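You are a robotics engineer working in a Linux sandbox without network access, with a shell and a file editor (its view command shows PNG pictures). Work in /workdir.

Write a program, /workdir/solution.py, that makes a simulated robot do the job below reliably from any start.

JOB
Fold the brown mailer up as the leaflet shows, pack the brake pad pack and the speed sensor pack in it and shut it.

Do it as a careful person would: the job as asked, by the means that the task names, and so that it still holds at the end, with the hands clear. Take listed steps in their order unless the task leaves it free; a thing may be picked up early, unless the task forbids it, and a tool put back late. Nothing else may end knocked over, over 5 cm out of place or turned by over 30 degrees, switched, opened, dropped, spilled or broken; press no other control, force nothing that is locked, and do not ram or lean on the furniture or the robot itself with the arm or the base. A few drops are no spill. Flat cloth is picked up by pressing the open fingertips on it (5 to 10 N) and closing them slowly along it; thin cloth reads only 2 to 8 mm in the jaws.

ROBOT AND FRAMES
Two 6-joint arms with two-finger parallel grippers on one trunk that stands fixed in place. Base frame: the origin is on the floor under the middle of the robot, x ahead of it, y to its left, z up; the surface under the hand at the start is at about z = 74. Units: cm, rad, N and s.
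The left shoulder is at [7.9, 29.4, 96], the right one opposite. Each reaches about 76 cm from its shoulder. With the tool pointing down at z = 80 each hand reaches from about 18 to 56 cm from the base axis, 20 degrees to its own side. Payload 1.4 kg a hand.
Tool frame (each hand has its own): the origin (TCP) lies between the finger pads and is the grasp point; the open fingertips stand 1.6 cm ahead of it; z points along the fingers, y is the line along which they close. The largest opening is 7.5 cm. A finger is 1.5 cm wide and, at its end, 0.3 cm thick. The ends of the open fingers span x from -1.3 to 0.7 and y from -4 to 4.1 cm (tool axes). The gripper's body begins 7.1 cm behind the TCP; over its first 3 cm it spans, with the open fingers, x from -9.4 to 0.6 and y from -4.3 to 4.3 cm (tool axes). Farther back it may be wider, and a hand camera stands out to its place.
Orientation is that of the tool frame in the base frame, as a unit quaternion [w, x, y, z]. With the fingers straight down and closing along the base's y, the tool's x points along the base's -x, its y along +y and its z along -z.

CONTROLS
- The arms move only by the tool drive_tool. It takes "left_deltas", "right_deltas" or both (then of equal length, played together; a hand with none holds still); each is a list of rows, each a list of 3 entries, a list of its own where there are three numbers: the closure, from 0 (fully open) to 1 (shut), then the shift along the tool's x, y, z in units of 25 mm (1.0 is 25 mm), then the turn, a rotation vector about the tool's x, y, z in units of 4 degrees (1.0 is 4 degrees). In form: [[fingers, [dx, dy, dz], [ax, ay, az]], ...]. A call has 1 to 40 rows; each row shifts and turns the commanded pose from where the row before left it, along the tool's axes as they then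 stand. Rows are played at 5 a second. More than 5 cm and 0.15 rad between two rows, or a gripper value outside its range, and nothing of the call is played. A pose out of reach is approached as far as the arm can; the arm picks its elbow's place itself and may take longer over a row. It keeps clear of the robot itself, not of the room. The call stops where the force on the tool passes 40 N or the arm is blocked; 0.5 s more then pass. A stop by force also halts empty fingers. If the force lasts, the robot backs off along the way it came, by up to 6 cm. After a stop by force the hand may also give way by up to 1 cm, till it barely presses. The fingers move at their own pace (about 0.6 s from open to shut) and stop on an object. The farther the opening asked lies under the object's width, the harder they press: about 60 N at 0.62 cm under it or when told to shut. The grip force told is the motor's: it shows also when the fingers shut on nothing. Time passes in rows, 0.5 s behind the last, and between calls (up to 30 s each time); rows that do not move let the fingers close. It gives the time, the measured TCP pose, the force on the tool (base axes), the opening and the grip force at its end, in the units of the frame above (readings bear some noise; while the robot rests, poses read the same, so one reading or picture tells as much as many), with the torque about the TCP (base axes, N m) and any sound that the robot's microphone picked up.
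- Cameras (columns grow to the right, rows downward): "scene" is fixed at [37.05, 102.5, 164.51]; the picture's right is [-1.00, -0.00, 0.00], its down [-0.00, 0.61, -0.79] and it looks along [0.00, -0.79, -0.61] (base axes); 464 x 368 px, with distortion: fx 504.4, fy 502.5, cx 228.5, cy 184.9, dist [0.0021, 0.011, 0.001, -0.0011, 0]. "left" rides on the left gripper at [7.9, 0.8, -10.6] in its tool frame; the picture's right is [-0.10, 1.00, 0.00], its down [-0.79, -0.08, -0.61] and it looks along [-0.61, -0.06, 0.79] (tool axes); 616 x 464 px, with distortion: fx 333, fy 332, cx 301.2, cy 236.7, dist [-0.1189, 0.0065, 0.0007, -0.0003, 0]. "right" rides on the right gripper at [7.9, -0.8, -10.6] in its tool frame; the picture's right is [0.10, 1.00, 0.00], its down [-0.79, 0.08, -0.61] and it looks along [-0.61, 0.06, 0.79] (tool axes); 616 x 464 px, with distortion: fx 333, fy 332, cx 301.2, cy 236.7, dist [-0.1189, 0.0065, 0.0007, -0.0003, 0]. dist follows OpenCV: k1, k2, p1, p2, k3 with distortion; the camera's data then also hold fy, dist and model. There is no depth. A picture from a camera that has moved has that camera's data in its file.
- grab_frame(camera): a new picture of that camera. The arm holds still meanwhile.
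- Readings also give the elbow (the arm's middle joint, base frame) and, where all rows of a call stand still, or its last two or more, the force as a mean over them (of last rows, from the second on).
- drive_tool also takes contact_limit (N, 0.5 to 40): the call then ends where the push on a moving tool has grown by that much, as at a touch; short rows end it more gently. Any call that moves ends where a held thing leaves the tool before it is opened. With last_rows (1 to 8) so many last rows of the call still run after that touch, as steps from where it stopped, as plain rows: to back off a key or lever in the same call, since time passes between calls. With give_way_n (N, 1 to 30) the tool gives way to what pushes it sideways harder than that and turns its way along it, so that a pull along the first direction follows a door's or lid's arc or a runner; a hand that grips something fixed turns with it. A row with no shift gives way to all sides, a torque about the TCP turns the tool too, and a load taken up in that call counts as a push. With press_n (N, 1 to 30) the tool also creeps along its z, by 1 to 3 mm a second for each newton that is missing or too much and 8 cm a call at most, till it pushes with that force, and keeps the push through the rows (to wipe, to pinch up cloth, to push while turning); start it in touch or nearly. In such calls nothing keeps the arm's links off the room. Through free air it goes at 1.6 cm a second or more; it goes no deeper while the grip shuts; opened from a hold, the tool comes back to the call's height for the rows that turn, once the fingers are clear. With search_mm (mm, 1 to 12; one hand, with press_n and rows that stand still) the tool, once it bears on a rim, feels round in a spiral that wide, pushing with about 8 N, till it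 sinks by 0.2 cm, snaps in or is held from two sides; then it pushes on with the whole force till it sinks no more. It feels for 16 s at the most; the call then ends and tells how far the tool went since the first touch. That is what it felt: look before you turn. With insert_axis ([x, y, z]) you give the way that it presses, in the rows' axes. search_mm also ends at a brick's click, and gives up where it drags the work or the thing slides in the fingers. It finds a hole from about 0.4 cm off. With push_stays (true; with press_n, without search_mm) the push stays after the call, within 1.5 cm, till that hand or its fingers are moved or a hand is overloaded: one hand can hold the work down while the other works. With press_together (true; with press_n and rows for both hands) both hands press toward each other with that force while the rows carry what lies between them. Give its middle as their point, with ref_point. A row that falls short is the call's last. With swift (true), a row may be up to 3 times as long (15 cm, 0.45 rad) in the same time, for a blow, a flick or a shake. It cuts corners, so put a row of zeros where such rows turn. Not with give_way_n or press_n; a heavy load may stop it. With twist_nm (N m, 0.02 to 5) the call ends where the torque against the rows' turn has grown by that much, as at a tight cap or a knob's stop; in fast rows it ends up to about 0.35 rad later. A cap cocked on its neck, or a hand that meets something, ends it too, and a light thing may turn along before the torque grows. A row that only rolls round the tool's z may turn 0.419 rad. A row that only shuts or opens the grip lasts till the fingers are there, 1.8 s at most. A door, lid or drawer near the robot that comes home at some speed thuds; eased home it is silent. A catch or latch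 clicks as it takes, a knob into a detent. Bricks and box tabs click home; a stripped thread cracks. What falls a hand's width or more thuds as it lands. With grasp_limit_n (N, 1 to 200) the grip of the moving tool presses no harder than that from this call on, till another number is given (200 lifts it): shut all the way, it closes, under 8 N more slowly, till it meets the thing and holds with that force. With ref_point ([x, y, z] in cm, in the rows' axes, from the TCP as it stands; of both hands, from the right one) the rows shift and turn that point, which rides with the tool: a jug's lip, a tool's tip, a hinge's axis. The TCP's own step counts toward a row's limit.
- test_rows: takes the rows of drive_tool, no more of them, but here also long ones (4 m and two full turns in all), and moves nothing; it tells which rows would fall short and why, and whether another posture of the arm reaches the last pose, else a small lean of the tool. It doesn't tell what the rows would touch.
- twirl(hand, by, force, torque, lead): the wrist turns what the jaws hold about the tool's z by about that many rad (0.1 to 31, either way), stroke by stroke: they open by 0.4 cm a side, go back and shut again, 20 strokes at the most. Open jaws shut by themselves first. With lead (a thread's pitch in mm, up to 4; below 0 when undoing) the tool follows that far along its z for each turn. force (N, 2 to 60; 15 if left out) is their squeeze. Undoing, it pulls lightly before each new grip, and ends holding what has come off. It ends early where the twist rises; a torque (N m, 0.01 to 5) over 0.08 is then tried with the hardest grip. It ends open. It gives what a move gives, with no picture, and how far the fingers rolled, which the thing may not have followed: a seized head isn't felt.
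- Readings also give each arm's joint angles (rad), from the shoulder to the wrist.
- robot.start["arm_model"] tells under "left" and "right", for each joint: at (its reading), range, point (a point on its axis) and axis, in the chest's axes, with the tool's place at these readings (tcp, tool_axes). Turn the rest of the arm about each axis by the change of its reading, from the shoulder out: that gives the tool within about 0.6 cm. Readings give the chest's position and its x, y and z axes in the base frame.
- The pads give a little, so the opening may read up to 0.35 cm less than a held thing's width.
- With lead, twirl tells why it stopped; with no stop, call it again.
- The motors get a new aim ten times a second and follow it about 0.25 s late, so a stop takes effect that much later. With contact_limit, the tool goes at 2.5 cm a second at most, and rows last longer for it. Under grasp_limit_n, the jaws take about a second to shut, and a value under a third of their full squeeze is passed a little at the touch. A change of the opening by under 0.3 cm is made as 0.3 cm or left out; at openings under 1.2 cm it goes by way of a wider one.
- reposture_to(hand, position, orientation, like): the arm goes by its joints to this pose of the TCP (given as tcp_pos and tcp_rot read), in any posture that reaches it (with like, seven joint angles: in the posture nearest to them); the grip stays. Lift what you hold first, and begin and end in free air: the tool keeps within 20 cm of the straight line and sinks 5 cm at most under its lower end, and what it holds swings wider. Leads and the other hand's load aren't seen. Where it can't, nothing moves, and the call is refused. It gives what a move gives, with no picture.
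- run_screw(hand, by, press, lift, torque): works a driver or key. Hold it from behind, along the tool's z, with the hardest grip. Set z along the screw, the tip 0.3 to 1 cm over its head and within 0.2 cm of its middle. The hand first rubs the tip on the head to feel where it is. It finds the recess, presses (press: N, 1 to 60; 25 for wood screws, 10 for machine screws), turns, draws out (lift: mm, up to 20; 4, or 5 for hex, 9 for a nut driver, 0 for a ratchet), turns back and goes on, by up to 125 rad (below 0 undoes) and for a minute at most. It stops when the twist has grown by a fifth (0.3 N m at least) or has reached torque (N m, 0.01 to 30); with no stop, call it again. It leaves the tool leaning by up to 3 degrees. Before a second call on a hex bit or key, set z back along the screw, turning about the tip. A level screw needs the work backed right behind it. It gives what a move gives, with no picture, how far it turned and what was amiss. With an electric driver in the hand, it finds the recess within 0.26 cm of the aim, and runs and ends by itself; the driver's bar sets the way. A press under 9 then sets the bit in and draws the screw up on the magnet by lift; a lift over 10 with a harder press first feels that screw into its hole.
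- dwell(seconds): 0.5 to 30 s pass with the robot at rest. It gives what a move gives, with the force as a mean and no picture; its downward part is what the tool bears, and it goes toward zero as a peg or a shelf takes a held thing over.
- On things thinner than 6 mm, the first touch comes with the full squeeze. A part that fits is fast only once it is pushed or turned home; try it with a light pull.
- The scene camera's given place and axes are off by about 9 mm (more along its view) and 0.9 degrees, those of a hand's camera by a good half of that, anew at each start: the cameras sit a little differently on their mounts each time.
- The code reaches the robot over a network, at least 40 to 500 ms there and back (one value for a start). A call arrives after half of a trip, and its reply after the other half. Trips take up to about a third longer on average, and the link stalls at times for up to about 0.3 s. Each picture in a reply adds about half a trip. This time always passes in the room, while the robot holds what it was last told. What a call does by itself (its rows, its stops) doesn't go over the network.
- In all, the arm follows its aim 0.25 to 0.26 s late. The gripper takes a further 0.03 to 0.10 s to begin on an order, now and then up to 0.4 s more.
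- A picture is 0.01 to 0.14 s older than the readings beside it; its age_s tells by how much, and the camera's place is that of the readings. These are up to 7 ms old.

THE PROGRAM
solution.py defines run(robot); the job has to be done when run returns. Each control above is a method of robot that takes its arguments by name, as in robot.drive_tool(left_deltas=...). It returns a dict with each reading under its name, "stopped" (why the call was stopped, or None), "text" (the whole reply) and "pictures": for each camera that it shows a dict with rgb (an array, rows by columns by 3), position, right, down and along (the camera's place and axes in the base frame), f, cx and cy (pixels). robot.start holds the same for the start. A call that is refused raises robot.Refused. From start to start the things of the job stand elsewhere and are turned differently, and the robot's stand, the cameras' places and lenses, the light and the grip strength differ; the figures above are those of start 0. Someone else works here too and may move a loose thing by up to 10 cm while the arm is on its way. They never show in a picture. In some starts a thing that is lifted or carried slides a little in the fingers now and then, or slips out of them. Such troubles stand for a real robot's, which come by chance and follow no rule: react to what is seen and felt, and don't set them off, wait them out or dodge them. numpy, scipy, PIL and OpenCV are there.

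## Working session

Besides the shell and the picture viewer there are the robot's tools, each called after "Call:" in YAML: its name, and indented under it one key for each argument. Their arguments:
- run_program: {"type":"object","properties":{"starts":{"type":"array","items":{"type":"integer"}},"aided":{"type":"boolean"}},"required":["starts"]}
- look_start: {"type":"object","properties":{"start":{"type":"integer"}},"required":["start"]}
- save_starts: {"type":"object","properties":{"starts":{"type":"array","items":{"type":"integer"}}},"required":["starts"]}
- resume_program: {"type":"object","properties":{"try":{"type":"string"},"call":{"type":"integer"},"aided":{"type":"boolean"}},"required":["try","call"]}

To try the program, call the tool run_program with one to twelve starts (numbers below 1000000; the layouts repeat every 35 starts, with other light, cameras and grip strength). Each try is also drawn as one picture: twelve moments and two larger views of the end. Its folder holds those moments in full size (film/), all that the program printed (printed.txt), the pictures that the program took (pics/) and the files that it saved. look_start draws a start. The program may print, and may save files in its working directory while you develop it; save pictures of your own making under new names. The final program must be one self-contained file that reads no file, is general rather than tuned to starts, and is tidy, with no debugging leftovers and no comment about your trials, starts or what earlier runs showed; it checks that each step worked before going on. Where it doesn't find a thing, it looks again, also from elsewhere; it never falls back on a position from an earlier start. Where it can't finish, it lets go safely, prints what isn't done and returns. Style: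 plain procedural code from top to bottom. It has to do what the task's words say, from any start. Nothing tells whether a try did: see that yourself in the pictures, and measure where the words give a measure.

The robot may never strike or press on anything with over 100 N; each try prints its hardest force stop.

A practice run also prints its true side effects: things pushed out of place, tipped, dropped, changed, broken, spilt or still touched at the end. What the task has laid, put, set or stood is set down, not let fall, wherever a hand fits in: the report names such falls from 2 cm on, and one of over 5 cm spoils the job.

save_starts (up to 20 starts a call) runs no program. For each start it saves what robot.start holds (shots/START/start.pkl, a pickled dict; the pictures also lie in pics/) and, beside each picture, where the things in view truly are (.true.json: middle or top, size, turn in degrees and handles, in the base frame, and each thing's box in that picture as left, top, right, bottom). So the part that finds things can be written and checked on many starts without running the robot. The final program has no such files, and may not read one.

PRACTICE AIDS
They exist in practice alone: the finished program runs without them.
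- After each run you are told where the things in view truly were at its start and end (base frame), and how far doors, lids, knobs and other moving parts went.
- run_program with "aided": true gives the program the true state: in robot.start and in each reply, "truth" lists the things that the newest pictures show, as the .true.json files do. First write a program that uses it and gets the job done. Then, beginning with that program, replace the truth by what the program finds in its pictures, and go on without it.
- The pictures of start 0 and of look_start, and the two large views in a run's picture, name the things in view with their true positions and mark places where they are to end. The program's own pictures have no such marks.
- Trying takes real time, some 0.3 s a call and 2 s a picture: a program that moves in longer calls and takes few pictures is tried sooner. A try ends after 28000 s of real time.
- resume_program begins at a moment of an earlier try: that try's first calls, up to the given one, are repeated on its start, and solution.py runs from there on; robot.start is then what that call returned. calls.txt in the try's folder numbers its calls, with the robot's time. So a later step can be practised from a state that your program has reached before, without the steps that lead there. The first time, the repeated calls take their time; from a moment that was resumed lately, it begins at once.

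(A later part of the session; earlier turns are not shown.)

```bash
cd /workdir && cp old/final_177.py solution.py && cat src/e_plan.py && cat src/m_job.py && ls runs | tail -20
```

```text
# ---------------------------------------------------------------- choosing how the hands stand

UP = np.array([0.0, 0.0, 1.0])
CHEST = np.array([14.6, 40, 85.3])
FINGERS = 2 * len(FINGER)
TIPS = np.r_[np.tile(FINGER[:, 2] > -0.5, 2), np.zeros(len(BODY) + 11, bool)]
HULL = np.array([[0, 3.3, -0.4, 3.5], [0, -3.3, -0.4, 3.5], [-4.3, 0, -7.3, 8.5], [8.7, 0, -12.1, 3.5]])
SWAYING = ("lid", "tuck", "wing+", "wing-")
COARSE = np.r_[np.tile((FINGER[:, 2] > 1.2) | (FINGER[:, 2] < -2.5), 2), np.ones(len(BODY) + 11, bool)]


def to_room(point):
    origin, B = box_frame(S["box"])
    return origin + B @ np.asarray(point, float)


def to_mailer(points, box=None):
    origin, B = box_frame(S["box"] if box is None else box)
    return (points - origin) @ B


def pokes(toward, spread, tilts, best, step=30):
    """Tool axes that point down and, tilted, toward a heading or beside it, at any roll; with what each costs."""
    options = []
    for tilt in tilts:
        for aside in spread if tilt else [0]:
            R = turn("z", np.degrees(np.arctan2(toward[1], toward[0])) + aside) @ turn("y", -tilt) @ DOWN
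            options += [(R @ turn("z", roll), abs(tilt - best) / 150 + abs(aside) / 300) for roll in range(0, 360, step)]
    return options


def straddles(across, pitches, best=0.0):
    """Tool axes whose fingers close along a line, pitched about it; with what each costs."""
    across = unit(across)
    z = unit(across * across[2] - UP)
    return [(spin(across * np.radians(pitch)) @ frame(z, flip * np.cross(across, z)), abs(pitch - best) / 150)
            for pitch in pitches for flip in (1, -1)]


def clearance(centres, radii, at):
    """How clear an arm's balls are, at a stop, of the card, the table and the packs: 1 is ample, 0 touches.

    The fingertips may touch the panels that the stop names under touch, the whole fingers those under grip.
    """
    local, folds = to_mailer(centres, at.get("box")), dict(S["folds"], **at.get("folds", {}))
    finger = np.arange(len(radii)) < FINGERS
    ample, gap = np.where(finger, 0.5, 1.3), np.full(local.shape[:-1], 99.0)
    for name, near in gaps_to_card(local, folds):
        if name in at.get("clasp", ()):
            continue
        if name in at.get("grip", ()):
            near = near + 99 * finger
        elif name in at.get("touch", ()):
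            near = near + 99 * TIPS + 0.4 * finger
        elif name in SWAYING:
            near = near - at.get("sway", 0.1) * np.maximum(local[..., 2] - 3, 0)
        gap = np.minimum(gap, near)
    gap = np.min([gap, np.where(TIPS, 99, centres[..., 2] - TABLE), gap_to_things(centres)], 0)
    for name, pack in S["packs"].items():
        if name not in at.get("grip", ()):
            near = (centres - pack["at"]) @ turn("z", pack["yaw"]) - [0, 0, pack["size"][2] / 2]
            gap = np.minimum(gap, np.linalg.norm(np.maximum(np.abs(near) - pack["size"] / 2, 0), axis=-1) - 0.5)
    return ((gap - radii) / ample).min(-1)


def gap_to_chest(points):
    return np.linalg.norm(np.maximum(np.abs(points) - CHEST, 0), axis=-1)


def gap_to_body(hand, q):
    """How far the hull that the robot keeps round a hand is from its chest and shoulders."""
    p, R = forward(hand, q)
    centres = np.abs(p[..., None, :] + HULL[:, :3] @ np.swapaxes(R, -1, -2))
    shoulder = np.linalg.norm(np.maximum(np.abs(centres - [6.8, 30, 92]) - [0, 0, 5], 0), axis=-1) - 3.7
    return (np.minimum(gap_to_chest(centres), shoulder) - HULL[:, 3]).min(-1)


def gap_between(a, a_radii, b, b_radii):
    a, b = a[..., COARSE, :], b[..., COARSE, :]
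    squares = (a ** 2).sum(-1)[..., :, None] + (b ** 2).sum(-1)[..., None, :] - 2 * a @ np.swapaxes(b, -1, -2)
    return (np.sqrt(np.maximum(squares, 0)) - a_radii[COARSE, None] - b_radii[COARSE]).min((-1, -2))


def rate(hand, way, options, keep):
    """The best of the options (axes, cost, shift) for a hand to go a way: (score, axes, shift, balls at each stop)."""
    axes, costs = np.array([o[0] for o in options]), np.array([o[1] for o in options])
    shifts = np.array([o[2] if len(o) > 2 else np.zeros(3) for o in options])
    costs = costs + 0.25 * (S["attempt"] > 0) * np.random.default_rng(S["attempt"]).random(len(costs))
    poses, score = [], np.ones(len(options))
    for s in way:
        origin, B = box_frame(s.get("box", S["box"]))
        R = B @ s["R"] @ axes
        p = origin + (s["tip"] + shifts @ s["R"].T) @ B.T - TIP * R[..., 2]
        poses.append((p, R))
        q, room = joints_for(hand, p, R)
        room = np.minimum(room, 1.5 * room_outside(hand, q))
        aim = q + effort(hand, q, (s["force"].reshape(2, 3) @ B.T).ravel())
        lead = np.linalg.norm(forward(hand, aim)[0] - p, axis=1)
        score = np.min([score, (room - 0.01) / 0.15, (14 - lead) / 1.5, (gap_to_body(hand, np.stack([q, aim])).min(0) - 1) / 2.5], 0)
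    alive, balls = np.nonzero(score > 0)[0], []
    if not len(alive):
        return []
    for s, (p, R) in zip(way, poses):
        balls.append(arm_balls(hand, inverse(hand, p[alive], R[alive])[0], s["opening"]))
        score[alive] = np.minimum(score[alive], clearance(*balls[-1], s))
    centres = np.stack([b[0] for b in balls], 1).astype(np.float32)
    order = [k for k in np.argsort(costs[alive] - score[alive])[:keep] if score[alive[k]] > 0]
    return [dict(hand=hand, score=score[alive[k]], cost=costs[alive[k]], axes=axes[alive[k]], shift=shifts[alive[k]], balls=centres[k],
                 radii=balls[0][1]) for k in order]


def grips(inward, pitches, best=0.0):
    """Tool axes, in a flat panel's frame, that take it by its faces; with what each costs."""
    z = np.r_[inward, 0.0]
    return [(turn("z", p) @ frame(z, flip * np.cross(UP, z)), abs(p - best) / 150) for p in pitches for flip in (1, -1)]


def shifted(options, shifts):
    """Each of the options at each of some shifts (x, y, z, cost)."""
    return [(R, cost + shift[3], np.array(shift[:3], float)) for R, cost in options for shift in shifts]


def holding_way(way):
    return [stop([0, 0, 0.3], force=-20 * UP, folds=s.get("folds", {}), touch=s.get("under", ("base", "outer+", "outer-"))) for s in way]


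def holds(spots, tilts=(0, 15, 28, 40, 50)):
    """Ways to press a closed hand on any of some spots (x, y, z, cost)."""
    return shifted([(R, np.arccos(-R[2, 2]) / 4) for R, _ in pokes([1, 0], range(0, 360, 30), tilts, 0)[::2]], spots)


def standing(hand, q=None):
    """An arm where it is, or at a posture, in the form of a rated option."""
    q = S[hand]["q"] if q is None else q
    centres, radii = arm_balls(hand, q + deflection(q, S[hand]["errors"]), S[hand]["opening"])
    return dict(hand=hand, score=1.0, cost=0.0, balls=centres[None], radii=radii)


def gap_to_other(plan):
    """How far a hand is, at the first stop of its plan, from the other arm where that is now."""
    return gap_between(plan["balls"][0], plan["radii"], standing(OTHER[plan["hand"]])["balls"][0], plan["radii"])


def best_plan(way, options, other_way=None, other_options=None, hands=HANDS):
    """Which hand goes a way and how, and how the other goes its own (without one, it stays where it is); or None."""
    best, plan = -9.0, None
    for hand in hands:
        firsts = rate(hand, way, options, 40)
        seconds = rate(OTHER[hand], other_way, other_options, 250) if firsts and other_way else [standing(OTHER[hand])]
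        count = min(len(way), len(other_way or way))
        for first in firsts if seconds else []:
            if first["score"] - first["cost"] <= best:
                break
            apart = gap_between(first["balls"][:count], first["radii"], np.array([s["balls"][:count] for s in seconds]), first["radii"]).min(1)
            score = np.minimum(np.minimum([s["score"] for s in seconds], (apart - 2.5) / 3.5), first["score"])
            total = np.where(score > 0, score - first["cost"] - [s["cost"] for s in seconds], -9)
            if total.max() > best:
                k = total.argmax()
                best, plan = total[k], dict(first, score=score[k], other=seconds[k])
    return plan


def homes_round(steps, reach):
    """Other poses on a grid about the box's home, the nearest first, that are on the table and off other things."""
    shifts = steps * (np.array(list(np.ndindex(*[2 * n + 1 for n in reach]))) - reach)
    margin = min(8, S["inside"][cell(S["home"])])
    return [home for home in S["home"] + shifts[np.argsort(np.linalg.norm(shifts * [1.2, 1, 0.3], axis=1))] if not near_to(home, 1.0)
            and 32 < home[0] < 51 and S["inside"][cell(home)] >= margin and gap_to_things(corners_of(home, S["folds"])).min() > 1.5]


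def choose(way, options, other_way=None, other_options=None, hands=HANDS):
    """The best plan; where there is none, or at first a poor one, a pose with a better one becomes the box's home."""
    plan, kept = best_plan(way, options, other_way, other_options, hands), S["home"]
    best = plan["score"] + 0.1 if plan else 0.0
    if not plan or plan["score"] < 0.2 and S["attempt"] < 2:
        for steps, reach, enough in (([2, 3, 8], (1, 2, 1), 0.5), ([3.5, 4, 11], (3, 5, 6), 0.3), ([1.5, 2, 4], (1, 1, 1), 0.6)):
            for home in homes_round(steps, reach):
                there = [stops and [dict(s, box=home) for s in stops] for stops in (way, other_way)]
                other = best < enough and best_plan(there[0], options, there[1], other_options, hands)
                if other and other["score"] > best + 0.05:
                    S["home"], best = home, other["score"]
        dev_note("home", S["home"], best)
    if not plan or S["home"] is not kept:
        S["cramped"] = True
        raise Hitch("the hands need more room for this")
    dev_plan(plan)
    return plan


def in_room(plan, way):
    """A way in the mailer's frame, as the chosen hand goes it."""
    stops = []
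    for s in way:
        origin, B = box_frame(s.get("box", S["box"]))
        stops.append(dict(s, tip=origin + B @ (s["tip"] + s["R"] @ plan["shift"]), R=B @ s["R"] @ plan["axes"], force=(s["force"].reshape(2, 3) @ B.T).ravel()))
    return stops


def free_route(hand, end, opening):
    """The corners of a route by the joints to a posture, over or round whatever is in the way."""
    arm, other, side = S[hand], S[OTHER[hand]], SIDE[hand]
    ends, obstacle = np.array([arm["q"], end]), arm_balls(OTHER[hand], other["q"], other["opening"])
    outmost = arm["outmost"] - 0.27 if hemmed_in(hand) else max(*side * ends[:, 0], min(0.45, arm["outmost"]))
    chance, least, t = np.random.default_rng(0), np.inf, np.linspace(0, 1, 12)[:, None]
    for attempt in range(400):
        noise = chance.normal(0, [0.3, 0.15, 0.15, 0.2, 0.2, 0.3], (2, 6))
        if attempt < 80:
            vias, widest = ends + [0, -0.12 * min(attempt, 3 + attempt % 3), 0, 0, 0, 0] + noise * (attempt > 5), outmost
        else:
            vias, widest = best[1:3] + noise * chance.random((2, 1)) ** 2, np.maximum(outmost, side * ends[:, 0])
        vias[:, 0] = side * np.minimum(side * vias[:, 0], widest)
        corners = np.r_[ends[:1], within_limits(vias, 0.06), ends[1:]]
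        path = np.concatenate([a + (b - a) * t for a, b in zip(corners[:-1], corners[1:])])
        centres, radii = arm_balls(hand, path + deflection(arm["q"], arm["errors"]), opening)
        clear = np.min([clearance(centres, radii + arm["load"] * TIPS, {}) / 2.5, gap_between(centres, radii, *obstacle) / 5,
                        gap_to_body(hand, path) / 2.5, room_outside(hand, path) / 0.04], 0)
        tips = forward(hand, path)[0]
        needed = np.minimum(min(clear[0], 1) + np.linalg.norm(tips - tips[0], axis=1) / 8 - 0.15,
                            min(clear[-1], 1) + np.linalg.norm(tips - tips[-1], axis=1) / 8 - 0.15)
        lack = np.linalg.norm(np.maximum(np.minimum(needed, 1) - clear, 0))
        cost = lack + 0.1 * np.linalg.norm(np.diff(corners, axis=0), axis=1).sum()
        if not lack or cost < least:
            best, least = corners, cost
            dev_lack(lack)
        if not lack:
            break
    dev_travel(hand, attempt)
    return best


def travel(hand, goal):
    """Goes to a stop through free air. An arm that is held up goes back the way it came."""
    arm = S[hand]
    start, end = arm["q"], within_limits(joints_for(hand, goal["tip"] - TIP * goal["R"][:, 2], goal["R"])[0])
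    corners, route, bumps = free_route(hand, end, max(arm["asked"], goal["opening"])), [], len(arm["bumps"])
    for a, b in zip(corners[:-1], corners[1:]):
        rows = int(np.ceil(max(np.linalg.norm(forward(hand, a)[0] - forward(hand, b)[0]) / 3.5, np.abs(a - b).max() / 0.125)))
        route += [(a + (b - a) * k / rows, arm["asked"], np.zeros(6)) for k in range(1, rows + 1)]
    route.append((end, goal["opening"], np.zeros(6)))
    if not play({hand: against_friction(hand, route)}) and np.abs(end - arm["q"]).max() > 0.1 or len(arm["bumps"]) > bumps:
        gone = int(np.argmin([np.abs(q - arm["q"]).max() for q, _, _ in route]))
        play({hand: against_friction(hand, route[:gone][::-1] + [(start, *route[0][1:])])})
        raise Hitch("the %s arm was stopped on its way" % hand)
    # In free air, what the joints miss tells how far the motors' aim has strayed from where it is thought to be.
    miss = end - arm["q"] + BACKLASH * arm["lag"]
    dev_miss(hand, goal, miss)
    arm["aim"] = arm["aim"] - np.clip(0.8 * miss - 0.5 * np.clip(miss, -0.012, 0.012), -0.06, 0.06) * (not arm["load"])
    if goal["exact"]:
        settle(hand, goal)


def reaches(hand, goal):
    """Goes to a stop that can be done without. Says whether it got there."""
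    try:
        travel(hand, goal)
    except Hitch:
        return False
    return True


def get_to(hand, goal):
    """Goes to a stop, if need be by other routes."""
    if not any(reaches(hand, goal) for _ in range(4)):
        travel(hand, goal)


# ---------------------------------------------------------------- the job

def fold(name):
    return S["folds"][name]


def bring_home(slack):
    slack = 1.0 if S.pop("cramped", False) else slack
    achieve("bring the box home", lambda: near_to(S["home"], slack), lambda: carry_box(S["home"]), tries=6)


def bend(what, name, least, step, most=130, ease=0):
    """Works on one crease until it rests at some least angle, which is eased with each attempt."""
    def from_home():
        if S["attempt"]:
            bring_home(1.0)
        step()

    achieve(what, lambda: fold(name) >= least - ease * S["attempt"], from_home, {name: range(0, most + 1, 5)}, tries=7)


def lay_out():
    survey()
    choose_places()
    dev_note("places", S["first"], S["home"])
    withdraw()
    for name in PACKS:
        achieve("set the %s aside" % name, lambda: lies_ready(name), lambda: park(name), tries=7)
    achieve("turn the blank", lambda: near_to(S["first"], 4) and room_for_walls(S["box"]) > 0.4, lambda: drag_blank(S["first"]), tries=10)
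    track(views_round(5))


def fold_front_and_back():
    shapes = [(share * angle, angle) for share in (0, 1) for angle in range(0, 96, 5)]
    achieve("raise the front and back walls", lambda: min(fold("front"), fold("back")) - fold("base") > 40, raise_walls,
            {("base", "back"): shapes, "back": (), "front": range(0, 96, 5)}, tries=6)
    bring_home(2.5)
    bend("stand the front wall up", "front", 86, lambda: overbend_front(1), ease=2)


def fold_ears():
    bring_home(3.5)
    for name in ("back ear+", "front ear+", "back ear-", "front ear-"):
        bend("fold the " + name[:-1], name, 78, lambda: fold_ear(name))


def lift_flap(side, least):
    bend("raise a side wall", "outer" + MARK[side], least, lambda: raise_side(side), 90)


def lock_side(side):
    """Rolls a side wall in until its tabs have clicked, or until it has stayed in through several more strokes."""
    def step():
        bring_home(5.0 if rolled(side) else 2.5)
        lift_flap(side, 30)
        roll_side(side)

    flap = tuple(name + MARK[side] for name in ("outer", "top", "inner"))
    shapes = [(90, 82, 98), (90, 70, 108)] + [(a, b, c) for a in (40, 55, 70, 85) for b in (5, 25, 45, 65) for c in (5, 25, 45, 65)]
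    S["clicks"] = 0
    achieve("lock a side wall", lambda: rolled(side) and (S["clicks"] or S["attempt"] > 4), step,
            {flap: shapes, **{name: () for name in flap}, "back": range(50, 95, 5), "wing" + MARK[side]: range(0, 80, 8)}, tries=7)
    fix({**dict(zip(flap, shapes[0])), "front ear" + MARK[side]: 90, "back ear" + MARK[side]: 90, "front": 89, "back": 90, "base": 0})


def fold_sides():
    for side in (-1, 1):
        lift_flap(side, 33)
    for side in (1, -1):
        lock_side(side)


def pack_both():
    for name, side in ((BRAKE, -1), (SENSOR, 1)):
        achieve("pack the " + name, lambda: stowed(name), lambda: put_in(name, side), tries=6)
        S["packs"].pop(name)


def fold_lid():
    bend("crease the tuck", "tuck", 25, crease_tuck)
    bend("fold the tuck", "tuck", 50, palm_tuck)
    for side in (-1, 1):
        bend("fold a wing", "wing" + MARK[side], 84, lambda: fold_wing(side))


def shut_lid():
    def step():
        if fold("lid") > 72:
            return press_lid()
        if fold("lid") < 25:
            bring_home(2.0)
        swing_lid()

    shapes = [(lid, tuck) for lid in range(0, 66, 8) for tuck in (65, 80)] + [(lid, 178 - lid) for lid in range(70, 92, 3)]
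    achieve("shut the lid", lid_is_shut, step, {("lid", "tuck"): shapes, "lid": (), "tuck": ()}, tries=6)


STAGES = (lay_out, fold_front_and_back, fold_ears, fold_sides, pack_both, fold_lid, shut_lid)


def run(robot):
    set_up(robot)
    left = list(STAGES)
    try:
        while left:
            left[0]()
            left.pop(0)
    except (Hitch, ValueError, robot.Refused) as hitch:
        print("Stopped: %s. Not done: %s." % (hitch, ", ".join(stage.__name__.replace("_", " ") for stage in left)))
    for ending in (hands_off, withdraw) if left else (withdraw,):
        try:
            ending()
        except (Hitch, robot.Refused) as hitch:
            print("While taking the hands away: %s." % hitch)
175_start2033
175_start2034
176_start127
176_start2017
176_start2027
176_start92
177_start3014
177_start3017
177_start3018
177_start3023
177_start3025
177_start3032
177_start3033
177_start3036
177_start3037
177_start3042
177_start3043
177_start3067
178_start3067
179_start3067
```

```bash
cd /workdir && cat src/a_arm.py src/g_hands.py src/x_dev.py
```

```text
"""Folds a mailer from its flat blank, lays two packs in it and shuts it.

The mailer is a model of hinged panels. Its pose and its crease angles are fitted to the hand cameras' pictures,
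together with the arms' own errors. A step is a way of fingertip stops in the mailer's frame (origin in the middle
of the base, y toward the lid); the hands stand so that they keep clear, and the step is repeated until the pictures
show that it is done. Lengths are in cm, forces in N, creases and headings in degrees, joints in rad.
"""

import re

import cv2
import numpy as np
from scipy.optimize import least_squares
from scipy.spatial.transform import Rotation

TABLE = 74.0
HANDS = ("left", "right")
SIDE = {"left": 1, "right": -1}
OTHER = {"left": "right", "right": "left"}
DOWN = np.diag([-1.0, 1.0, -1.0])
TIP = 1.6
JAW = 7.5
BACKLASH = np.array([3.2, 1.5, 0.5, 3.3, 3.3, 4.5]) * 1e-3
DRAG_UP = np.array([6.0, 23.0, 13.0, 22.0, 19.0, 19.0]) * 1e-3
DRAG_DOWN = np.array([6.0, 29.0, 20.0, 24.0, 20.0, 19.0]) * 1e-3
STIFFNESS = np.array([80.0, 80.0, 80.0, 10.0, 10.0, 10.0])
# An arm's errors: joint offsets, camera shift and turn, sag of four joints, shoulder shift and turn.
ERROR_MEAN = np.r_[np.zeros(12), 0.008, 0.009, 0.011, -0.005, 0, 0, 0, 0, -0.008, 0]
ERROR_SPREAD = np.r_[0.012, 0.02, 0.02, 0.035, 0.035, 0.04, [0.5] * 3, [0.008] * 3, [0.006] * 4, 0.6, 0.4, 0.25, [0.006] * 3]

S = {}


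class Hitch(Exception):
    """A step could not be done this time."""


# ---------------------------------------------------------------- geometry

def turn(axis, degrees):
    return Rotation.from_euler(axis, degrees, degrees=True).as_matrix()


def spin(vector):
    return cv2.Rodrigues(np.asarray(vector, float))[0]


def unspin(R):
    return Rotation.from_matrix(R).as_rotvec()


def unit(v):
    v = np.asarray(v, float)
    return v / np.linalg.norm(v)


def frame(z, x):
    z = unit(z)
    x = unit(np.asarray(x, float) - z * np.dot(x, z))
    return np.c_[x, np.cross(z, x), z]


def wrap(degrees):
    return (degrees + 180.0) % 360.0 - 180.0


# ---------------------------------------------------------------- the arms

def about(axis, angle):
    """The turn about one of the three axes, for any number of angles."""
    R = np.zeros(np.shape(angle) + (3, 3))
    a, b = (axis + 1) % 3, (axis + 2) % 3
    R[..., axis, axis] = 1
    R[..., a, a] = R[..., b, b] = np.cos(angle)
    R[..., b, a] = np.sin(angle)
    R[..., a, b] = -R[..., b, a]
    return R


def links(hand, q):
    """The shoulder, the elbow, the forearm's end and the wrist, for any number of postures."""
    slopes = np.stack([0 * q[..., 0] + np.pi / 2, q[..., 1], q[..., 1] + q[..., 2] - 0.2402, q[..., 1:4].sum(-1)])
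    lengths = np.array([2, 26.4, 25.22, 7.4]).reshape((4,) + (1,) * (q.ndim - 1))
    out, up = np.cumsum(lengths * np.sin(slopes), 0), np.cumsum(lengths * np.cos(slopes), 0)
    return np.stack([6 + out * np.cos(q[..., 0]), 30 * SIDE[hand] + out * np.sin(q[..., 0]), 96 + up], -1)


def forward(hand, q):
    """The TCP's pose at the given joint angles, as the robot reckons it."""
    R = about(2, q[..., 0]) @ about(1, q[..., 1:4].sum(-1) - np.pi) @ about(0, q[..., 4]) @ about(2, q[..., 5]) @ DOWN
    return links(hand, q)[3] + 16.63 * R[..., 2] + 4.4 * R[..., 0], R


def inverse(hand, p, R):
    """The joint angles for poses, and the room that is left to the nearest limit (below 0: out of reach)."""
    w = p - 16.63 * R[..., 2] - 4.4 * R[..., 0] - [6, 30 * SIDE[hand], 96]
    yaw = np.arctan2(w[..., 1], w[..., 0])
    M = about(2, -yaw) @ R @ DOWN
    pitch, roll = np.arctan2(M[..., 0, 2], M[..., 2, 2]), np.arctan2(M[..., 1, 0], M[..., 1, 1])
    lean = -np.arcsin(np.clip(M[..., 1, 2], -1, 1))
    out, up = np.hypot(w[..., 0], w[..., 1]) - 2 + 7.4 * np.sin(pitch), w[..., 2] + 7.4 * np.cos(pitch)
    span = np.hypot(out, up)
    bend = np.arccos(np.clip((span ** 2 - 26.4 ** 2 - 25.22 ** 2) / (2 * 26.4 * 25.22), -1, 1))
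    shoulder = np.arctan2(out, up) - np.arctan2(25.22 * np.sin(bend), 26.4 + 25.22 * np.cos(bend))
    elbow = bend + 0.2402
    q = np.stack([yaw, shoulder, elbow, pitch - shoulder - elbow + np.pi, lean, roll], -1)
    return q, np.min([(51.62 - span) / 10, 1.536 - abs(q[..., 3]), 1.536 - abs(lean), 2.06 - abs(roll), 3.05 - elbow], 0)


def loads(q):
    """How much of the arm's own weight each joint bears; about 1 is much."""
    q = q.T
    pitch = q[1] + q[2] + q[3] - np.pi
    wrist = -np.sin(pitch) * (7.4 + 5.6 * np.cos(q[4]))
    elbow = wrist + 50.4 * np.sin(q[1] + q[2] - 0.2402)
    shoulder = elbow + 92.4 * np.sin(q[1])
    return np.array([0 * pitch, shoulder / 100, elbow / 50, wrist / 10, np.sin(q[4]) * np.cos(pitch), 0 * pitch]).T


def deflection(q, errors):
    """How far the links stand from what the motors read: offsets, and sag under their own weight."""
    return errors[:6] + np.r_[0, errors[12:16], 0] * loads(q)


def drag(q, way):
    """How far each motor has to lead its joint for that to move some way. The shoulder's friction grows with its load."""
    return np.where(way > 0, DRAG_UP, DRAG_DOWN) * [1, 0.25 + 0.83 * abs(loads(q)[1]), 1, 1, 1, 1]


def true_pose(hand, q, lag=0.0, errors=None):
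    errors = S[hand]["errors"] if errors is None else errors
    p, R = forward(hand, q + deflection(q, errors) - BACKLASH * lag)
    foot, lean = np.array([6, 30 * SIDE[hand], 92.0]), spin(errors[19:22])
    return foot + lean @ (p - foot) + errors[16:19], lean @ R


def joints_for(hand, p, R):
    """The motor angles that truly bring the TCP to any number of poses, and the room left to the limits."""
    errors = S[hand]["errors"]
    foot, lean = np.array([6, 30 * SIDE[hand], 92.0]), spin(errors[19:22])
    q, room = inverse(hand, foot + (p - errors[16:19] - foot) @ lean, lean.T @ R)
    q = q - deflection(q - deflection(q, errors), errors)
    return q, np.minimum(room, ([1.536, 1.536, 2.06] - abs(q[..., 3:])).min(-1))


def effort(hand, q, force):
    """How far the motors have to aim beyond any number of postures for the fingertips to push with a force and a torque."""
    if not np.any(force):
        return 0 * q
    (p, R), (moved, turned) = forward(hand, q[..., None, :]), forward(hand, q[..., None, :] + 1e-5 * np.eye(6))
    twist = (turned @ np.swapaxes(R, -1, -2))[..., [2, 0, 1], [1, 2, 0]]
    return ((moved - p + TIP * (turned - R)[..., 2]) @ force[:3] / 100 + twist @ force[3:]) / 1e-5 / STIFFNESS


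def listen(reply):
    S["clicks"] += str(reply.get("heard")).count("click")
    return reply


def take_readings(reply):
    S["reply"] = listen(reply)
    for hand in HANDS:
        arm, j, side = S[hand], reply[hand + "_joint angles"], SIDE[hand]
        arm["q"] = np.array([-side * j[0], j[1], j[3], j[4], side * (j[5] - np.pi / 2), side * j[6]])
        arm["opening"], arm["squeeze"] = reply[hand + "_opening"], reply[hand + "_finger_force"]
        arm.setdefault("aim", arm["q"].copy())
        arm.setdefault("asked", arm["opening"])
        pull = arm["aim"] - arm["q"] - effort(hand, arm["q"], arm["force"])
        arm["lag"] = np.clip(pull / drag(arm["q"], pull), -1, 1)


def set_up(robot):
    S.clear()
    S.update(robot=robot, box=np.array([200.0, 0, 0]), home=np.array([43.0, 0, -90]), folds=dict(FLAT), packs={}, clicks=0, fixed={}, attempt=0,
             inside=np.full(GRID.shape[:2], 99.0), apart=np.full(GRID.shape[:2], 99.0),
             spread=np.diag(np.r_[np.zeros(FOLDS.stop), ERROR_SPREAD, ERROR_SPREAD] ** 2))
    for hand in HANDS:
        S[hand] = {"errors": ERROR_MEAN.copy(), "force": np.zeros(6), "load": 0.0, "whites": [], "outmost": 2.0, "bumps": []}
    take_readings(robot.start)


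def pose_of(hand):
    """Where the fingertips truly are, and the tool's axes."""
    p, R = true_pose(hand, S[hand]["q"], S[hand]["lag"])
    return p + TIP * R[:, 2], R


def rows_for(aims):
    """For each hand, the rows that take it through its list of (motor aim, opening), and the aims before and after each row."""
    count = max(len(steps) for steps in aims.values())
    steps = {hand: [(S[hand]["aim"], None)] + list(s) + [s[-1]] * (count - len(s)) for hand, s in aims.items()}
    rows, ends = {hand: [] for hand in aims}, {hand: [s[0]] for hand, s in steps.items()}
    for k in range(count):
        parts = 1
        for hand, s in steps.items():
            (p0, R0), (p1, R1) = forward(hand, s[k][0]), forward(hand, s[k + 1][0])
            parts = max(parts, int(max(np.linalg.norm(p1 - p0) / 4.6, np.linalg.norm(unspin(R0.T @ R1)) / 0.14)) + 1)
        for hand, s in steps.items():
            between, closure = np.linspace(s[k][0], s[k + 1][0], parts + 1), float(np.clip(1 - s[k + 1][1] / JAW, 0, 1))
            for q0, q1 in zip(between[:-1], between[1:]):
                (p0, R0), (p1, R1) = forward(hand, q0), forward(hand, q1)
                rows[hand].append([closure, (R0.T @ (p1 - p0) / 2.5).tolist(), (np.degrees(unspin(R0.T @ R1)) / 4).tolist()])
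                ends[hand].append((q1, s[k + 1][1]))
    return rows, ends


def hemmed_in(hand):
    """Whether an arm has so little room on its own side that it has to stay in front of the chest."""
    return S[hand]["outmost"] < -0.3


def widest_swing(hand):
    return min([S[hand]["outmost"]] + [SIDE[hand] * bump[0] - 0.05 for bump in S[hand]["bumps"]])


def room_outside(hand, q):
    """How far any number of postures are from the leaves on an arm's outer side, and from where it has bumped into something."""
    swing = SIDE[hand] * q[..., 0]
    room = S[hand]["outmost"] + 0.08 - swing
    for bump in S[hand]["bumps"]:
        room = np.minimum(room, np.maximum(SIDE[hand] * bump[0] - 0.01 - swing, np.abs(q[..., 1] - bump[1] - 0.03) - 0.15))
    return room


def note_bump(hand, reason):
    """Notes the posture of an arm that something holds up on its outer side."""
    arm, side = S[hand], SIDE[hand]
    swing, lead = side * arm["q"][0], side * (arm["aim"][0] - arm["q"][0])
    held_up = hand + " hand): the arm was blocked" in reason if reason else lead > 0.035
    if hand + " hand)" in reason and swing > 0 and pose_of(hand)[0][2] > TABLE + 15:
        arm["bumps"].append(arm["q"][:2] - [0.3 * side * (lead < 0), 0])
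        dev_note("knock", hand, arm["q"] * 100)
    elif held_up and ("upper arm on something outside" in reason or hemmed_in(hand) and swing > arm["outmost"] - 0.12 and not arm["force"].any()):
        arm["bumps"].append(arm["q"][:2])
        dev_note("bump", hand, arm["q"] * 100)


def gone_slack(hand):
    """Whether a hand that ought to be pushing hard feels nothing: then the robot has dropped the aims without a word."""
    lead = np.linalg.norm(forward(hand, S[hand]["aim"])[0] - forward(hand, S[hand]["q"])[0])
    return lead > 6 and np.linalg.norm(S["reply"][hand + "_wrist_force"]) < 0.4 * lead


def take_stop(reason, moving):
    """A stop takes the load off both hands; after a harmless one, a hand that was holding the work takes it up again."""
    # A light pinch reads as a lost thing, and a hard push together with the joints' friction as an overload.
    pushing_hard = [hand + " hand): the force" for hand in HANDS if np.linalg.norm(S[hand]["force"][:3]) > 14.5]
    S["harmless"] = any(why in reason for why in ["left the tool", "blocked"] + pushing_hard)
    holding = {hand: [(q, S[hand]["asked"]) for q in np.linspace(S[hand]["q"], S[hand]["aim"], 6)[1:]]
               for hand in HANDS if S["harmless"] and hand not in moving and S[hand]["force"].any()}
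    for hand in HANDS:
        S[hand].update(aim=S[hand]["q"].copy(), force=S[hand]["force"] * (hand in holding))
    if holding and not play(holding):
        S["harmless"] = False


def play(aims):
    """Plays, for each hand named, a list of (motor aim, opening). Says whether all of it was played."""
    rows, ends = rows_for(aims)
    total = len(next(iter(rows.values())))
    for first in range(0, total, 40):
        reply = S["robot"].drive_tool(**{hand + "_deltas": rows[hand][first:first + 40] for hand in rows})
        short = re.search(r"as far as the arm can: row (\d+).*?short by ([\d.]+) cm", reply["text"])
        played = first + int(short[1]) if short else min(first + 40, total)
        for hand in rows:
            (before, _), (aim, asked) = ends[hand][played - 1:played + 1]
            missed = min(float(short[2]) / (2.5 * np.linalg.norm(rows[hand][played - 1][1]) + 0.01), 1) if short else 0
            S[hand].update(aim=aim + missed * (before - aim), asked=asked)
        take_readings(reply)
        dev_reply(reply)
        for hand in rows:
            note_bump(hand, reply["stopped"] or "")
        if reply["stopped"] or any(map(gone_slack, HANDS)):
            dev_slack(reply)
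            take_stop(reply["stopped"] or "blocked", rows)
            return False
        if short:
            S["harmless"] = False
            for hand in rows:
                S[hand]["force"] = np.zeros(6)
            return False
    return True


def within_limits(q, margin=0.0):
    return np.clip(q, np.add([-2.5, -1.5, 0.27, -1.53, -1.53, -2.05], margin), np.subtract([2.5, 2.05, 3.04, 1.53, 1.53, 2.05], margin))


def against_friction(hand, route):
    """For a route of (posture, opening, force), motor aims that lead each joint by its friction and its load."""
    arm = S[hand]
    lag, before, aims = arm["lag"], arm["q"], []
    for q, opening, force in route:
        lag = np.clip(lag + (q - before) / 0.003, -1, 1)
        # An arm that stays too far behind its aim counts as blocked.
        force = force * 13 / max(13, np.linalg.norm(forward(hand, q + effort(hand, q, force))[0] - forward(hand, q)[0]))
        before, arm["force"] = q, force
        lead = lag * (drag(q, lag) + BACKLASH) + effort(hand, q, force)
        aims.append((within_limits(q + lead), opening))
    return aims


def stop(tip, R=np.eye(3), opening=0.0, force=(0, 0, 0), step=1.5, exact=0.0, **more):
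    """A point on a hand's way: step is its pace there in cm a row, exact how near it has to come."""
    return dict(tip=np.asarray(tip, float), R=R, opening=opening, force=np.r_[force, 0, 0, 0.0][:6], step=step, exact=exact, **more)


def route_through(hand, way):
    route, last = [], stop(*pose_of(hand), opening=S[hand]["asked"], force=S[hand]["force"])
    for goal in way:
        swing = unspin(last["R"].T @ goal["R"])
        rows = max(np.linalg.norm(goal["tip"] - last["tip"]) / goal["step"], np.linalg.norm(swing) / min(0.13, 0.1 * goal["step"]),
                   np.linalg.norm(goal["force"] - last["force"]) / 3, abs(goal["opening"] - last["opening"]) / goal["step"] / 1.5)
        rows = goal.get("rows", int(rows) + 1)
        for t in np.arange(1, rows + 1) / rows:
            tip, opening, force = [last[key] + (goal[key] - last[key]) * t for key in ("tip", "opening", "force")]
            R = last["R"] @ spin(swing * t)
            q, room = joints_for(hand, tip - TIP * R[:, 2], R)
            if room < -0.1:
                raise Hitch("a pose is out of the %s arm's reach" % hand)
            route.append((q, opening, force))
< truncated lines 322-357 >
... - rest) / lead > 0.4, arm["aim"] + miss, rest + miss + 0.8 * lead)
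        aim = np.where(np.abs(miss) > [0.0012, 0.0015, 0.0015, 0.003, 0.004, 0.01], aim, arm["aim"])
        if not play({hand: [(within_limits(aim), arm["asked"])]}):
            break


def jaws(hand, opening, rows=2):
    play({hand: [(S[hand]["aim"], opening)] * rows})


def wait(seconds):
    take_readings(S["robot"].dwell(seconds=seconds))


# ---------------------------------------------------------------- what every step needs

ALL = tuple(PANELS)
MARK = {1: "+", -1: "-"}


def posture_stop(hand, q):
    """The stop of an open hand at a posture that is given for the left arm, and mirrored for the right."""
    p, R = true_pose(hand, np.array(q) * [SIDE[hand], 1, 1, 1, SIDE[hand], SIDE[hand]])
    return stop(p + TIP * R[:, 2], R, JAW)


def withdraw(hands=HANDS, fully=False):
    """Takes hands to where they are out of the way and their cameras see the mailer; fully, to their shoulders."""
    for hand in hands:
        aside = np.clip(SIDE[hand] * S["box"][1], -25, 0) + np.clip(SIDE[hand] * S["box"][1] - 10, 0, 25) * hemmed_in(OTHER[hand])
        swing = min(0.45 + aside / 45, S[hand]["outmost"] - 0.27 * hemmed_in(hand), widest_swing(hand))
        rest = posture_stop(hand, [swing, -0.07, 1.6, 1.45, 0, 0] if fully or hemmed_in(hand) else [swing, 0.36, 1.85, 1.29, -1.03, 1.1])
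        if np.linalg.norm(pose_of(hand)[0] - rest["tip"]) > 4:
            get_to(hand, rest)


def free_hands():
    return [hand for hand in HANDS if np.linalg.norm(S[hand]["force"]) < 3]


def observe(worked=None, stir=1.0):
    """Brings the belief up to date with a picture from each hand that bears no load. Says whether they fit."""
    return track([look(hand) for hand in free_hands()], worked, stir)


def overlooks(point):
    """Ways for a hand to stand off a point so that its camera sees it past the chest; with what each costs."""
    return [(R, 1 + R[2, 2] + max(1 - gap_to_chest(to_room(point + R @ [4, 0, -13])) / 9, 0), -15 * R[:, 2])
            for R, _ in pokes([1, 0], range(0, 360, 30), (0, 25, 50), 0)]


def views_round(count):
    """Views of the mailer from postures that differ as much as they can."""
    views = []
    for hand in HANDS:
        withdraw([OTHER[hand]])
        way, taken = [stop([0, 2, 4], opening=JAW)], [S[hand]["q"]]
        goals = [in_room(plan, way)[0] for plan in rate(hand, way, overlooks(way[0]["tip"]), 999) if plan["score"] > 0.9 and gap_to_other(plan) > 6]
        postures = np.array([inverse(hand, goal["tip"], goal["R"])[0] for goal in goals])
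        for _ in range(count if goals else 0):
            k = np.linalg.norm((postures[:, None] - taken) * [2, 2, 2, 1, 1, 0.4], axis=2).min(1).argmax()
            taken.append(postures[k])
            if reaches(hand, goals[k]):
                views.append(look(hand))
    withdraw()
    return views


def go(plan, way):
    if not move(plan["hand"], in_room(plan, way)):
        raise Hitch("the %s hand was held up" % plan["hand"])


def approach(plan, first):
    """The chosen hand comes to a stop and makes sure from there where the mailer is."""
    travel(plan["hand"], in_room(plan, [first])[0])
    before = S["box"].copy()
    if not observe(stir=0.5) or np.abs((S["box"] - before) * [1, 1, 0.3]).max() > 2.5:
        raise Hitch("the mailer is not where it was")


def follow(plan, way):
    approach(plan, way[0])
    go(plan, way[1:])


def press(plan, force):
    """Sets a closed hand on its spot and keeps it pressing there."""
    follow(plan, [stop([0, 0, 4]), stop([0, 0, 1.1], exact=0.25), stop([0, 0, 0.3], step=0.3), stop([0, 0, 0.3], force=-force * UP)])
    if plan["hand"] in free_hands():
        raise Hitch("the %s hand cannot hold the mailer down" % plan["hand"])


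def let_go(hand, opening=0.0):
    """Takes the load off a hand, opens it if asked, and draws it back along its fingers or upward."""
    tip, R = pose_of(hand)
    move(hand, [stop(tip, R, S[hand]["asked"])])
    if opening:
        jaws(hand, opening, 3)
    away = -R[:, 2] if opening else unit(UP - R[:, 2])
    for back in (6.5 * away, 4 * away, 2 * (away + UP), 2 * away, 2 * UP):
        q, room = joints_for(hand, tip + back - TIP * R[:, 2], R)
        if room > 0 and gap_to_body(hand, q) > 1 and gap_to_other(standing(hand, q)) > min(gap_to_other(standing(hand)) - 0.5, 4):
            return move(hand, [stop(tip + back, R, S[hand]["asked"], step=2)])


def hands_off():
    """Sets down what is carried, and lets go of everything."""
    S.pop("hold", None)
    for hand in sorted(HANDS, key=lambda hand: np.linalg.norm(S[hand]["force"])):
        tip, R = pose_of(hand)
        if S[hand]["load"] and S[hand]["squeeze"] > 8:
            for height in np.arange(tip[2] - 1, TABLE, -1):
                lower = stop([*tip[:2], height], R, S[hand]["asked"], step=0.5, near=1.2)
                if joints_for(hand, lower["tip"] - TIP * R[:, 2], R)[1] < 0 or not move(hand, [lower]):
                    break
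        S[hand]["load"] = 0.0
        if tip[2] < TABLE + 22:
            let_go(hand, np.clip(S[hand]["asked"] + 1.4, 3, JAW))


def take_stock(worked):
    """Looks at what a step has done, if need be from other sides."""
    withdraw(free_hands())
    if not observe(worked):
        hands_off()
        anywhere = {name: range(0, 121, 8) for name in ALL[1:] if S["folds"][name] > 10}
        if not any(track(views_round(count), {**worked, **anywhere}, 2.0) for count in (3, 5)):
            raise Hitch("the mailer is not to be seen")


def achieve(what, done, step, worked=None, tries=4):
    """Repeats a step until the pictures show that it is done; worked names the creases that it bends."""
    outer, S["attempt"] = S["attempt"], 0
    while not done():
        attempt = S["attempt"]
        if attempt == tries:
            raise Hitch("could not " + what)
        try:
            step()
        except Hitch as hitch:
            print("%s: %s" % (what, hitch))
            hands_off()
        S["attempt"] = attempt + 1
        take_stock(worked or {})
        if S.get("hold") and not done():
            release()
            take_stock(worked or {})
        dev_step(what)
    S["attempt"] = outer


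def riding(name, point, folds, **more):
    """A stop that rides on a panel."""
    R, t = folded(dict(S["folds"], **folds))[name]
    return stop(R @ np.asarray(point, float) + t, R, folds=folds, **more)


import pickle, time, copy
np.set_printoptions(precision=1, suppress=True, linewidth=200)
NAMES={'front wall':'front','back wall':'back','lid':'lid','tuck flap':'tuck'}
for w,m in (('right','+'),('left','-')):
    NAMES.update({w+' front ear':'front ear'+m,w+' back ear':'back ear'+m,w+' lid wing':'wing'+m,w+' outer wall':'outer'+m,w+' wall top':'top'+m,w+' inner wall':'inner'+m})
DEV={'log':None,'adopt':False,'scene':False,'n':0}
def say(*a):
    line=' '.join(str(x) for x in ('t%.0f'%S['reply']['t'],)+a)
    if DEV['log']: DEV['log'].write(line+'\n'); DEV['log'].flush()
    else: print(line)
def dev_reply(reply):
    if DEV['log']:
        with open('trace.pkl','ab') as f: pickle.dump(dict(n=S['robot'].n,t=reply['t'],stopped=reply['stopped'],box=S['box'].copy(),**{h:dict(q=S[h]['q'].copy(),aim=S[h]['aim'].copy(),tip=to_mailer(pose_of(h)[0]),want=S[h]['force'].copy(),F=np.array(reply[h+'_wrist_force']),M=np.array(reply[h+'_ft_torque']),op=S[h]['opening'],asked=S[h]['asked'],sq=S[h]['squeeze']) for h in HANDS}),f)
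    if reply['stopped'] or 'out of reach' in reply['text']:
        say('STOP',(reply['stopped'] or '').split(';')[0][11:90],[l[-110:] for l in reply['text'].split('\n') if 'reach' in l] or '')
        if 'left the tool' not in (reply['stopped'] or ''):
            h='left' if 'left hand' in (reply['stopped'] or '') else 'right'
            say('  at',h,pose_of(h)[0],to_mailer(pose_of(h)[0]),'q',S[h]['q'],'F',np.array(reply[h+'_wrist_force']),'want',S[h]['force'][:3],(reply['stopped'] or '')[85:300])
    if reply.get('heard'): say('HEARD',reply['heard'])
def ang(R): return 'tilt%.0f az%.0f'%(np.degrees(np.arccos(np.clip(-R[2,2],-1,1))),np.degrees(np.arctan2(R[1,2],R[0,2])))
def dev_plan(p):
    o=p.get('other')
    if 'reply' in S: say('plan',p['hand'],'%.2f'%p['score'],p['shift'],ang(p['axes']),'| %s %s'%(o['shift'],ang(o['axes'])) if o and 'axes' in o else '')
def dev_lack(l): DEV['lack']=l
def dev_travel(hand,n):
    if DEV['lack']>0: say('travel',hand,n,'%.2f'%-DEV['lack'])
def dev_miss(h,goal,miss):
    e=np.linalg.norm(pose_of(h)[0]-goal['tip']); DEV.setdefault('miss',[]).append(e)
    if e>1.3 or S.get('misses'): say('miss',h[0],'%.2f'%e,(miss*1e3).round(),np.degrees(S[h]['q']).round())
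def dev_note(*a): say(*a)
def dev_step(what): mark(what)
def read_truth(r):
    return {t['name'].replace('brown mailer ','').replace('brown mailer','base'):t for t in r.get('truth') or []}
def rep(h,tag=''):
    o,B=box_frame(S['box']); a=S[h]
    say(tag,h[0],'tip',to_mailer(pose_of(h)[0]),'F',B.T@S['reply'][h+'_wrist_force'],'op',a['opening'],a['squeeze'])
_settle=settle
def settle(h,goal,*a,**k):
    if S.get('verbose',0)>1 and S.get('only',h)==h: say('   before settle',to_mailer(pose_of(h)[0])-to_mailer(goal['tip']))
    _settle(h,goal,*a,**k)
def dev_stop(h,goal):
    if S.get('verbose') and S.get('only',h)==h:
        rep(h,'%s'%to_mailer(goal['tip']))
        if (S['verbose']>2 or S.get('cam')) and (goal.get('touch') or goal.get('grip')): peek(cams=S.get('cam',(h,)))
class Counted:
    def __init__(s,robot,n=0): s.r=robot; s.last=robot.start; s.n=n; s.start=robot.start; s.Refused=robot.Refused
    def __getattr__(s,name):
        def call(**k):
            s.n+=1
            s.last=getattr(s.r,name)(**k)
            return s.last
        return call
def snapshot(): return copy.deepcopy({k:v for k,v in S.items() if k not in('robot','reply')})
def mark(tag):
    say('MARK',tag,'call',S['robot'].n)
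    pickle.dump(snapshot(),open('state_%d.pkl'%S['robot'].n,'wb'))
def run_dir(run):
    import glob
    return glob.glob('/workdir/runs/%s'%(run if isinstance(run,str) else '%03d_*'%run))[0]
def resume(robot,run,call):
    S.clear(); S.update(pickle.load(open(run_dir(run)+'/state_%d.pkl'%call,'rb')))
    S['robot']=Counted(robot,call); S['reply']=dict(robot.start); S.setdefault('fixed',{}); [S[h].setdefault('bumps',[]) for h in HANDS]; S['attempt']=0; S['verbose']=0; S.pop('only',0); S.pop('cam',0); DEV['log']=open('log.txt','w')
    old={h:S[h]['q'].copy() for h in HANDS}; wait(0.5)
    if max(np.abs(old[h]-S[h]['q']).max() for h in HANDS)>.015: say('REPLAY DIFFERS',[(S[h]['q']-old[h])*1e3 for h in HANDS])
def begin(robot):
    set_up(Counted(robot)); DEV['log']=open('log.txt','w')
CENTRES={'base':(0,0),'lid':(0,16.94),'tuck':(0,24.97),'back':(0,8.55),'front':(0,-8.5)}
for s_,m in ((1,'+'),(-1,'-')): CENTRES.update({n+m:(s_*x,y) for n,(x,y) in {'wing':(10.31,17.04),'front ear':(11.47,-8.42),'back ear':(11.47,8.45),'outer':(12.22,0),'top':(15.46,0),'inner':(18.57,0)}.items()})
def true_state(T,folds,box):
    folds=dict(folds); known={NAMES[n]:t['now'] for n,t in T.items() if n in NAMES}; folds.update(known)
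    pts={NAMES.get(n,n):np.array(t['centre']) for n,t in T.items() if n in NAMES or n=='base'}
    free=[n for n in folds if n not in known]; x0=np.array([folds[n] for n in free])
    if 'base' in T: box=np.r_[T['base']['centre'][:2],box[2]+wrap(T['base']['yaw']-box[2])]
    def res(x):
        o,B=box_frame(x[:3]); pl=folded(dict(folds,**dict(zip(free,x[3:]))))
        return np.concatenate([o+B@(pl[n][0]@np.r_[CENTRES[n],MID]+pl[n][1])-p for n,p in pts.items()]+[(x[3:]-x0)*.002,(x[:3]-box)*.002])
    r=least_squares(res,np.r_[box,x0]); folds.update(zip(free,r.x[3:]))
    if abs(folds['base'])<.8: folds['base']=0.
    return r.x[:3],folds,np.abs(r.fun).max()
def short(n): return n.replace('front ear','fe').replace('back ear','be')
def show(folds): return ' '.join('%s=%.0f'%(short(n),a) for n,a in folds.items() if abs(a)>1.5)
def peek(tag='',cams=('scene',),quiet=False):
    T={}
    for c in cams: T.update(read_truth(S['robot'].grab_frame(camera=c)))
    box,folds,e=true_state(T,S['folds'],S['box'])
    if not quiet: say('  TRUE',tag,box,show({n+'?'*(n!='base' and n not in [NAMES.get(k) for k in T]):a for n,a in folds.items() if tag or abs(a-S.get('shown',FLAT)[n])>1.5}))
    if not quiet: S['shown']={n:a if tag or abs(a-S.get('shown',FLAT)[n])>1.5 else S.get('shown',FLAT)[n] for n,a in folds.items()}
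    return box,folds
_view_of=view_of
def view_of(hand,picture):
    raw=dict(hand=hand,picture=dict(picture,rgb=cv2.imencode('.png',np.asarray(picture['rgb']))[1]),arms={h:{k:S[h][k] for k in('q','lag','opening')} for h in HANDS},truth=getattr(S['robot'],'last',{}).get('truth'),t=S['reply']['t'],call=S['robot'].n)
    v=_view_of(hand,picture); v['raw']=raw; return v
def cook(raw):
    for h in HANDS: S[h].update(raw['arms'][h])
    v=_view_of(raw['hand'],dict(raw['picture'],rgb=cv2.imdecode(raw['picture']['rgb'],1))); v['raw']=raw; return v
def compare(T,worked=()):
    if not T: return ''
    box,folds,e=true_state(T,S['folds'],S['box']); known=[NAMES[n] for n in T if n in NAMES]+['base']; wk=[n for k in worked or () for n in np.atleast_1d(k)]
    d=S['box']-box; d[2]=wrap(d[2])
    return 'err%s %s'%(d,' '.join('%s=%.0f/%.0f'%(short(n),S['folds'][n],folds[n]) for n in known if abs(S['folds'][n]-folds[n])>3 or n in wk and len(wk)<5))
_track=track
def track(views,worked=None,stir=1.0):
    before=snapshot(); t0=time.process_time(); ok=_track(views,worked,stir); T={}
    for v in views: T.update(read_truth(v['raw']))
    if DEV['scene']: T.update(read_truth(S['robot'].grab_frame(camera='scene')))
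    if DEV['log']:
        for k in ('inside','apart'): before.pop(k)
        pickle.dump(dict(S=before,raws=[v['raw'] for v in views],worked=worked,stir=stir,T=T),open('obs_%04d.pkl'%S['robot'].n,'wb'))
    say(' obs%d'%S['robot'].n,''.join(v['hand'][0] for v in views),'%.2f'%S['share'],'' if ok else 'LOST',S['box'],compare(T,worked) or ' '.join('%s=%.0f'%(short(n),S['folds'][n]) for k in worked or () for n in np.atleast_1d(k)),'cpu%.0f'%(time.process_time()-t0) if time.process_time()-t0>2 else '')
    return ok
_note_pack=note_pack
def note_pack(name,views):
    ok=_note_pack(name,views); T={}
    for v in views: T.update(read_truth(v['raw']))
    p=S['packs'].get(name)
    say(' pack',name[:5],(p['at'],round(p['yaw']),p['size'][2],round(p['miss'],2)) if ok else 'LOST',(T[name]['centre'],T[name]['yaw']) if name in T else '')
    return ok
def stages(first,last=99):
    try:
        for st in STAGES[first:last+1]:
            st(); say('DONE',st.__name__,show(S['folds'])); mark(st.__name__)
    except Hitch as e:
        say('GAVE UP',e); print('GAVE UP',e); hands_off()
    withdraw()
_print=print
def print(*a):
    _print(*a)
    if DEV['log']: say('!',*a)
def dev_share(s): S['share']=s
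def dev_slack(reply):
    if not reply['stopped']: say('STOP SLACK',reply['text'][:600].replace('\n',' | '))
```

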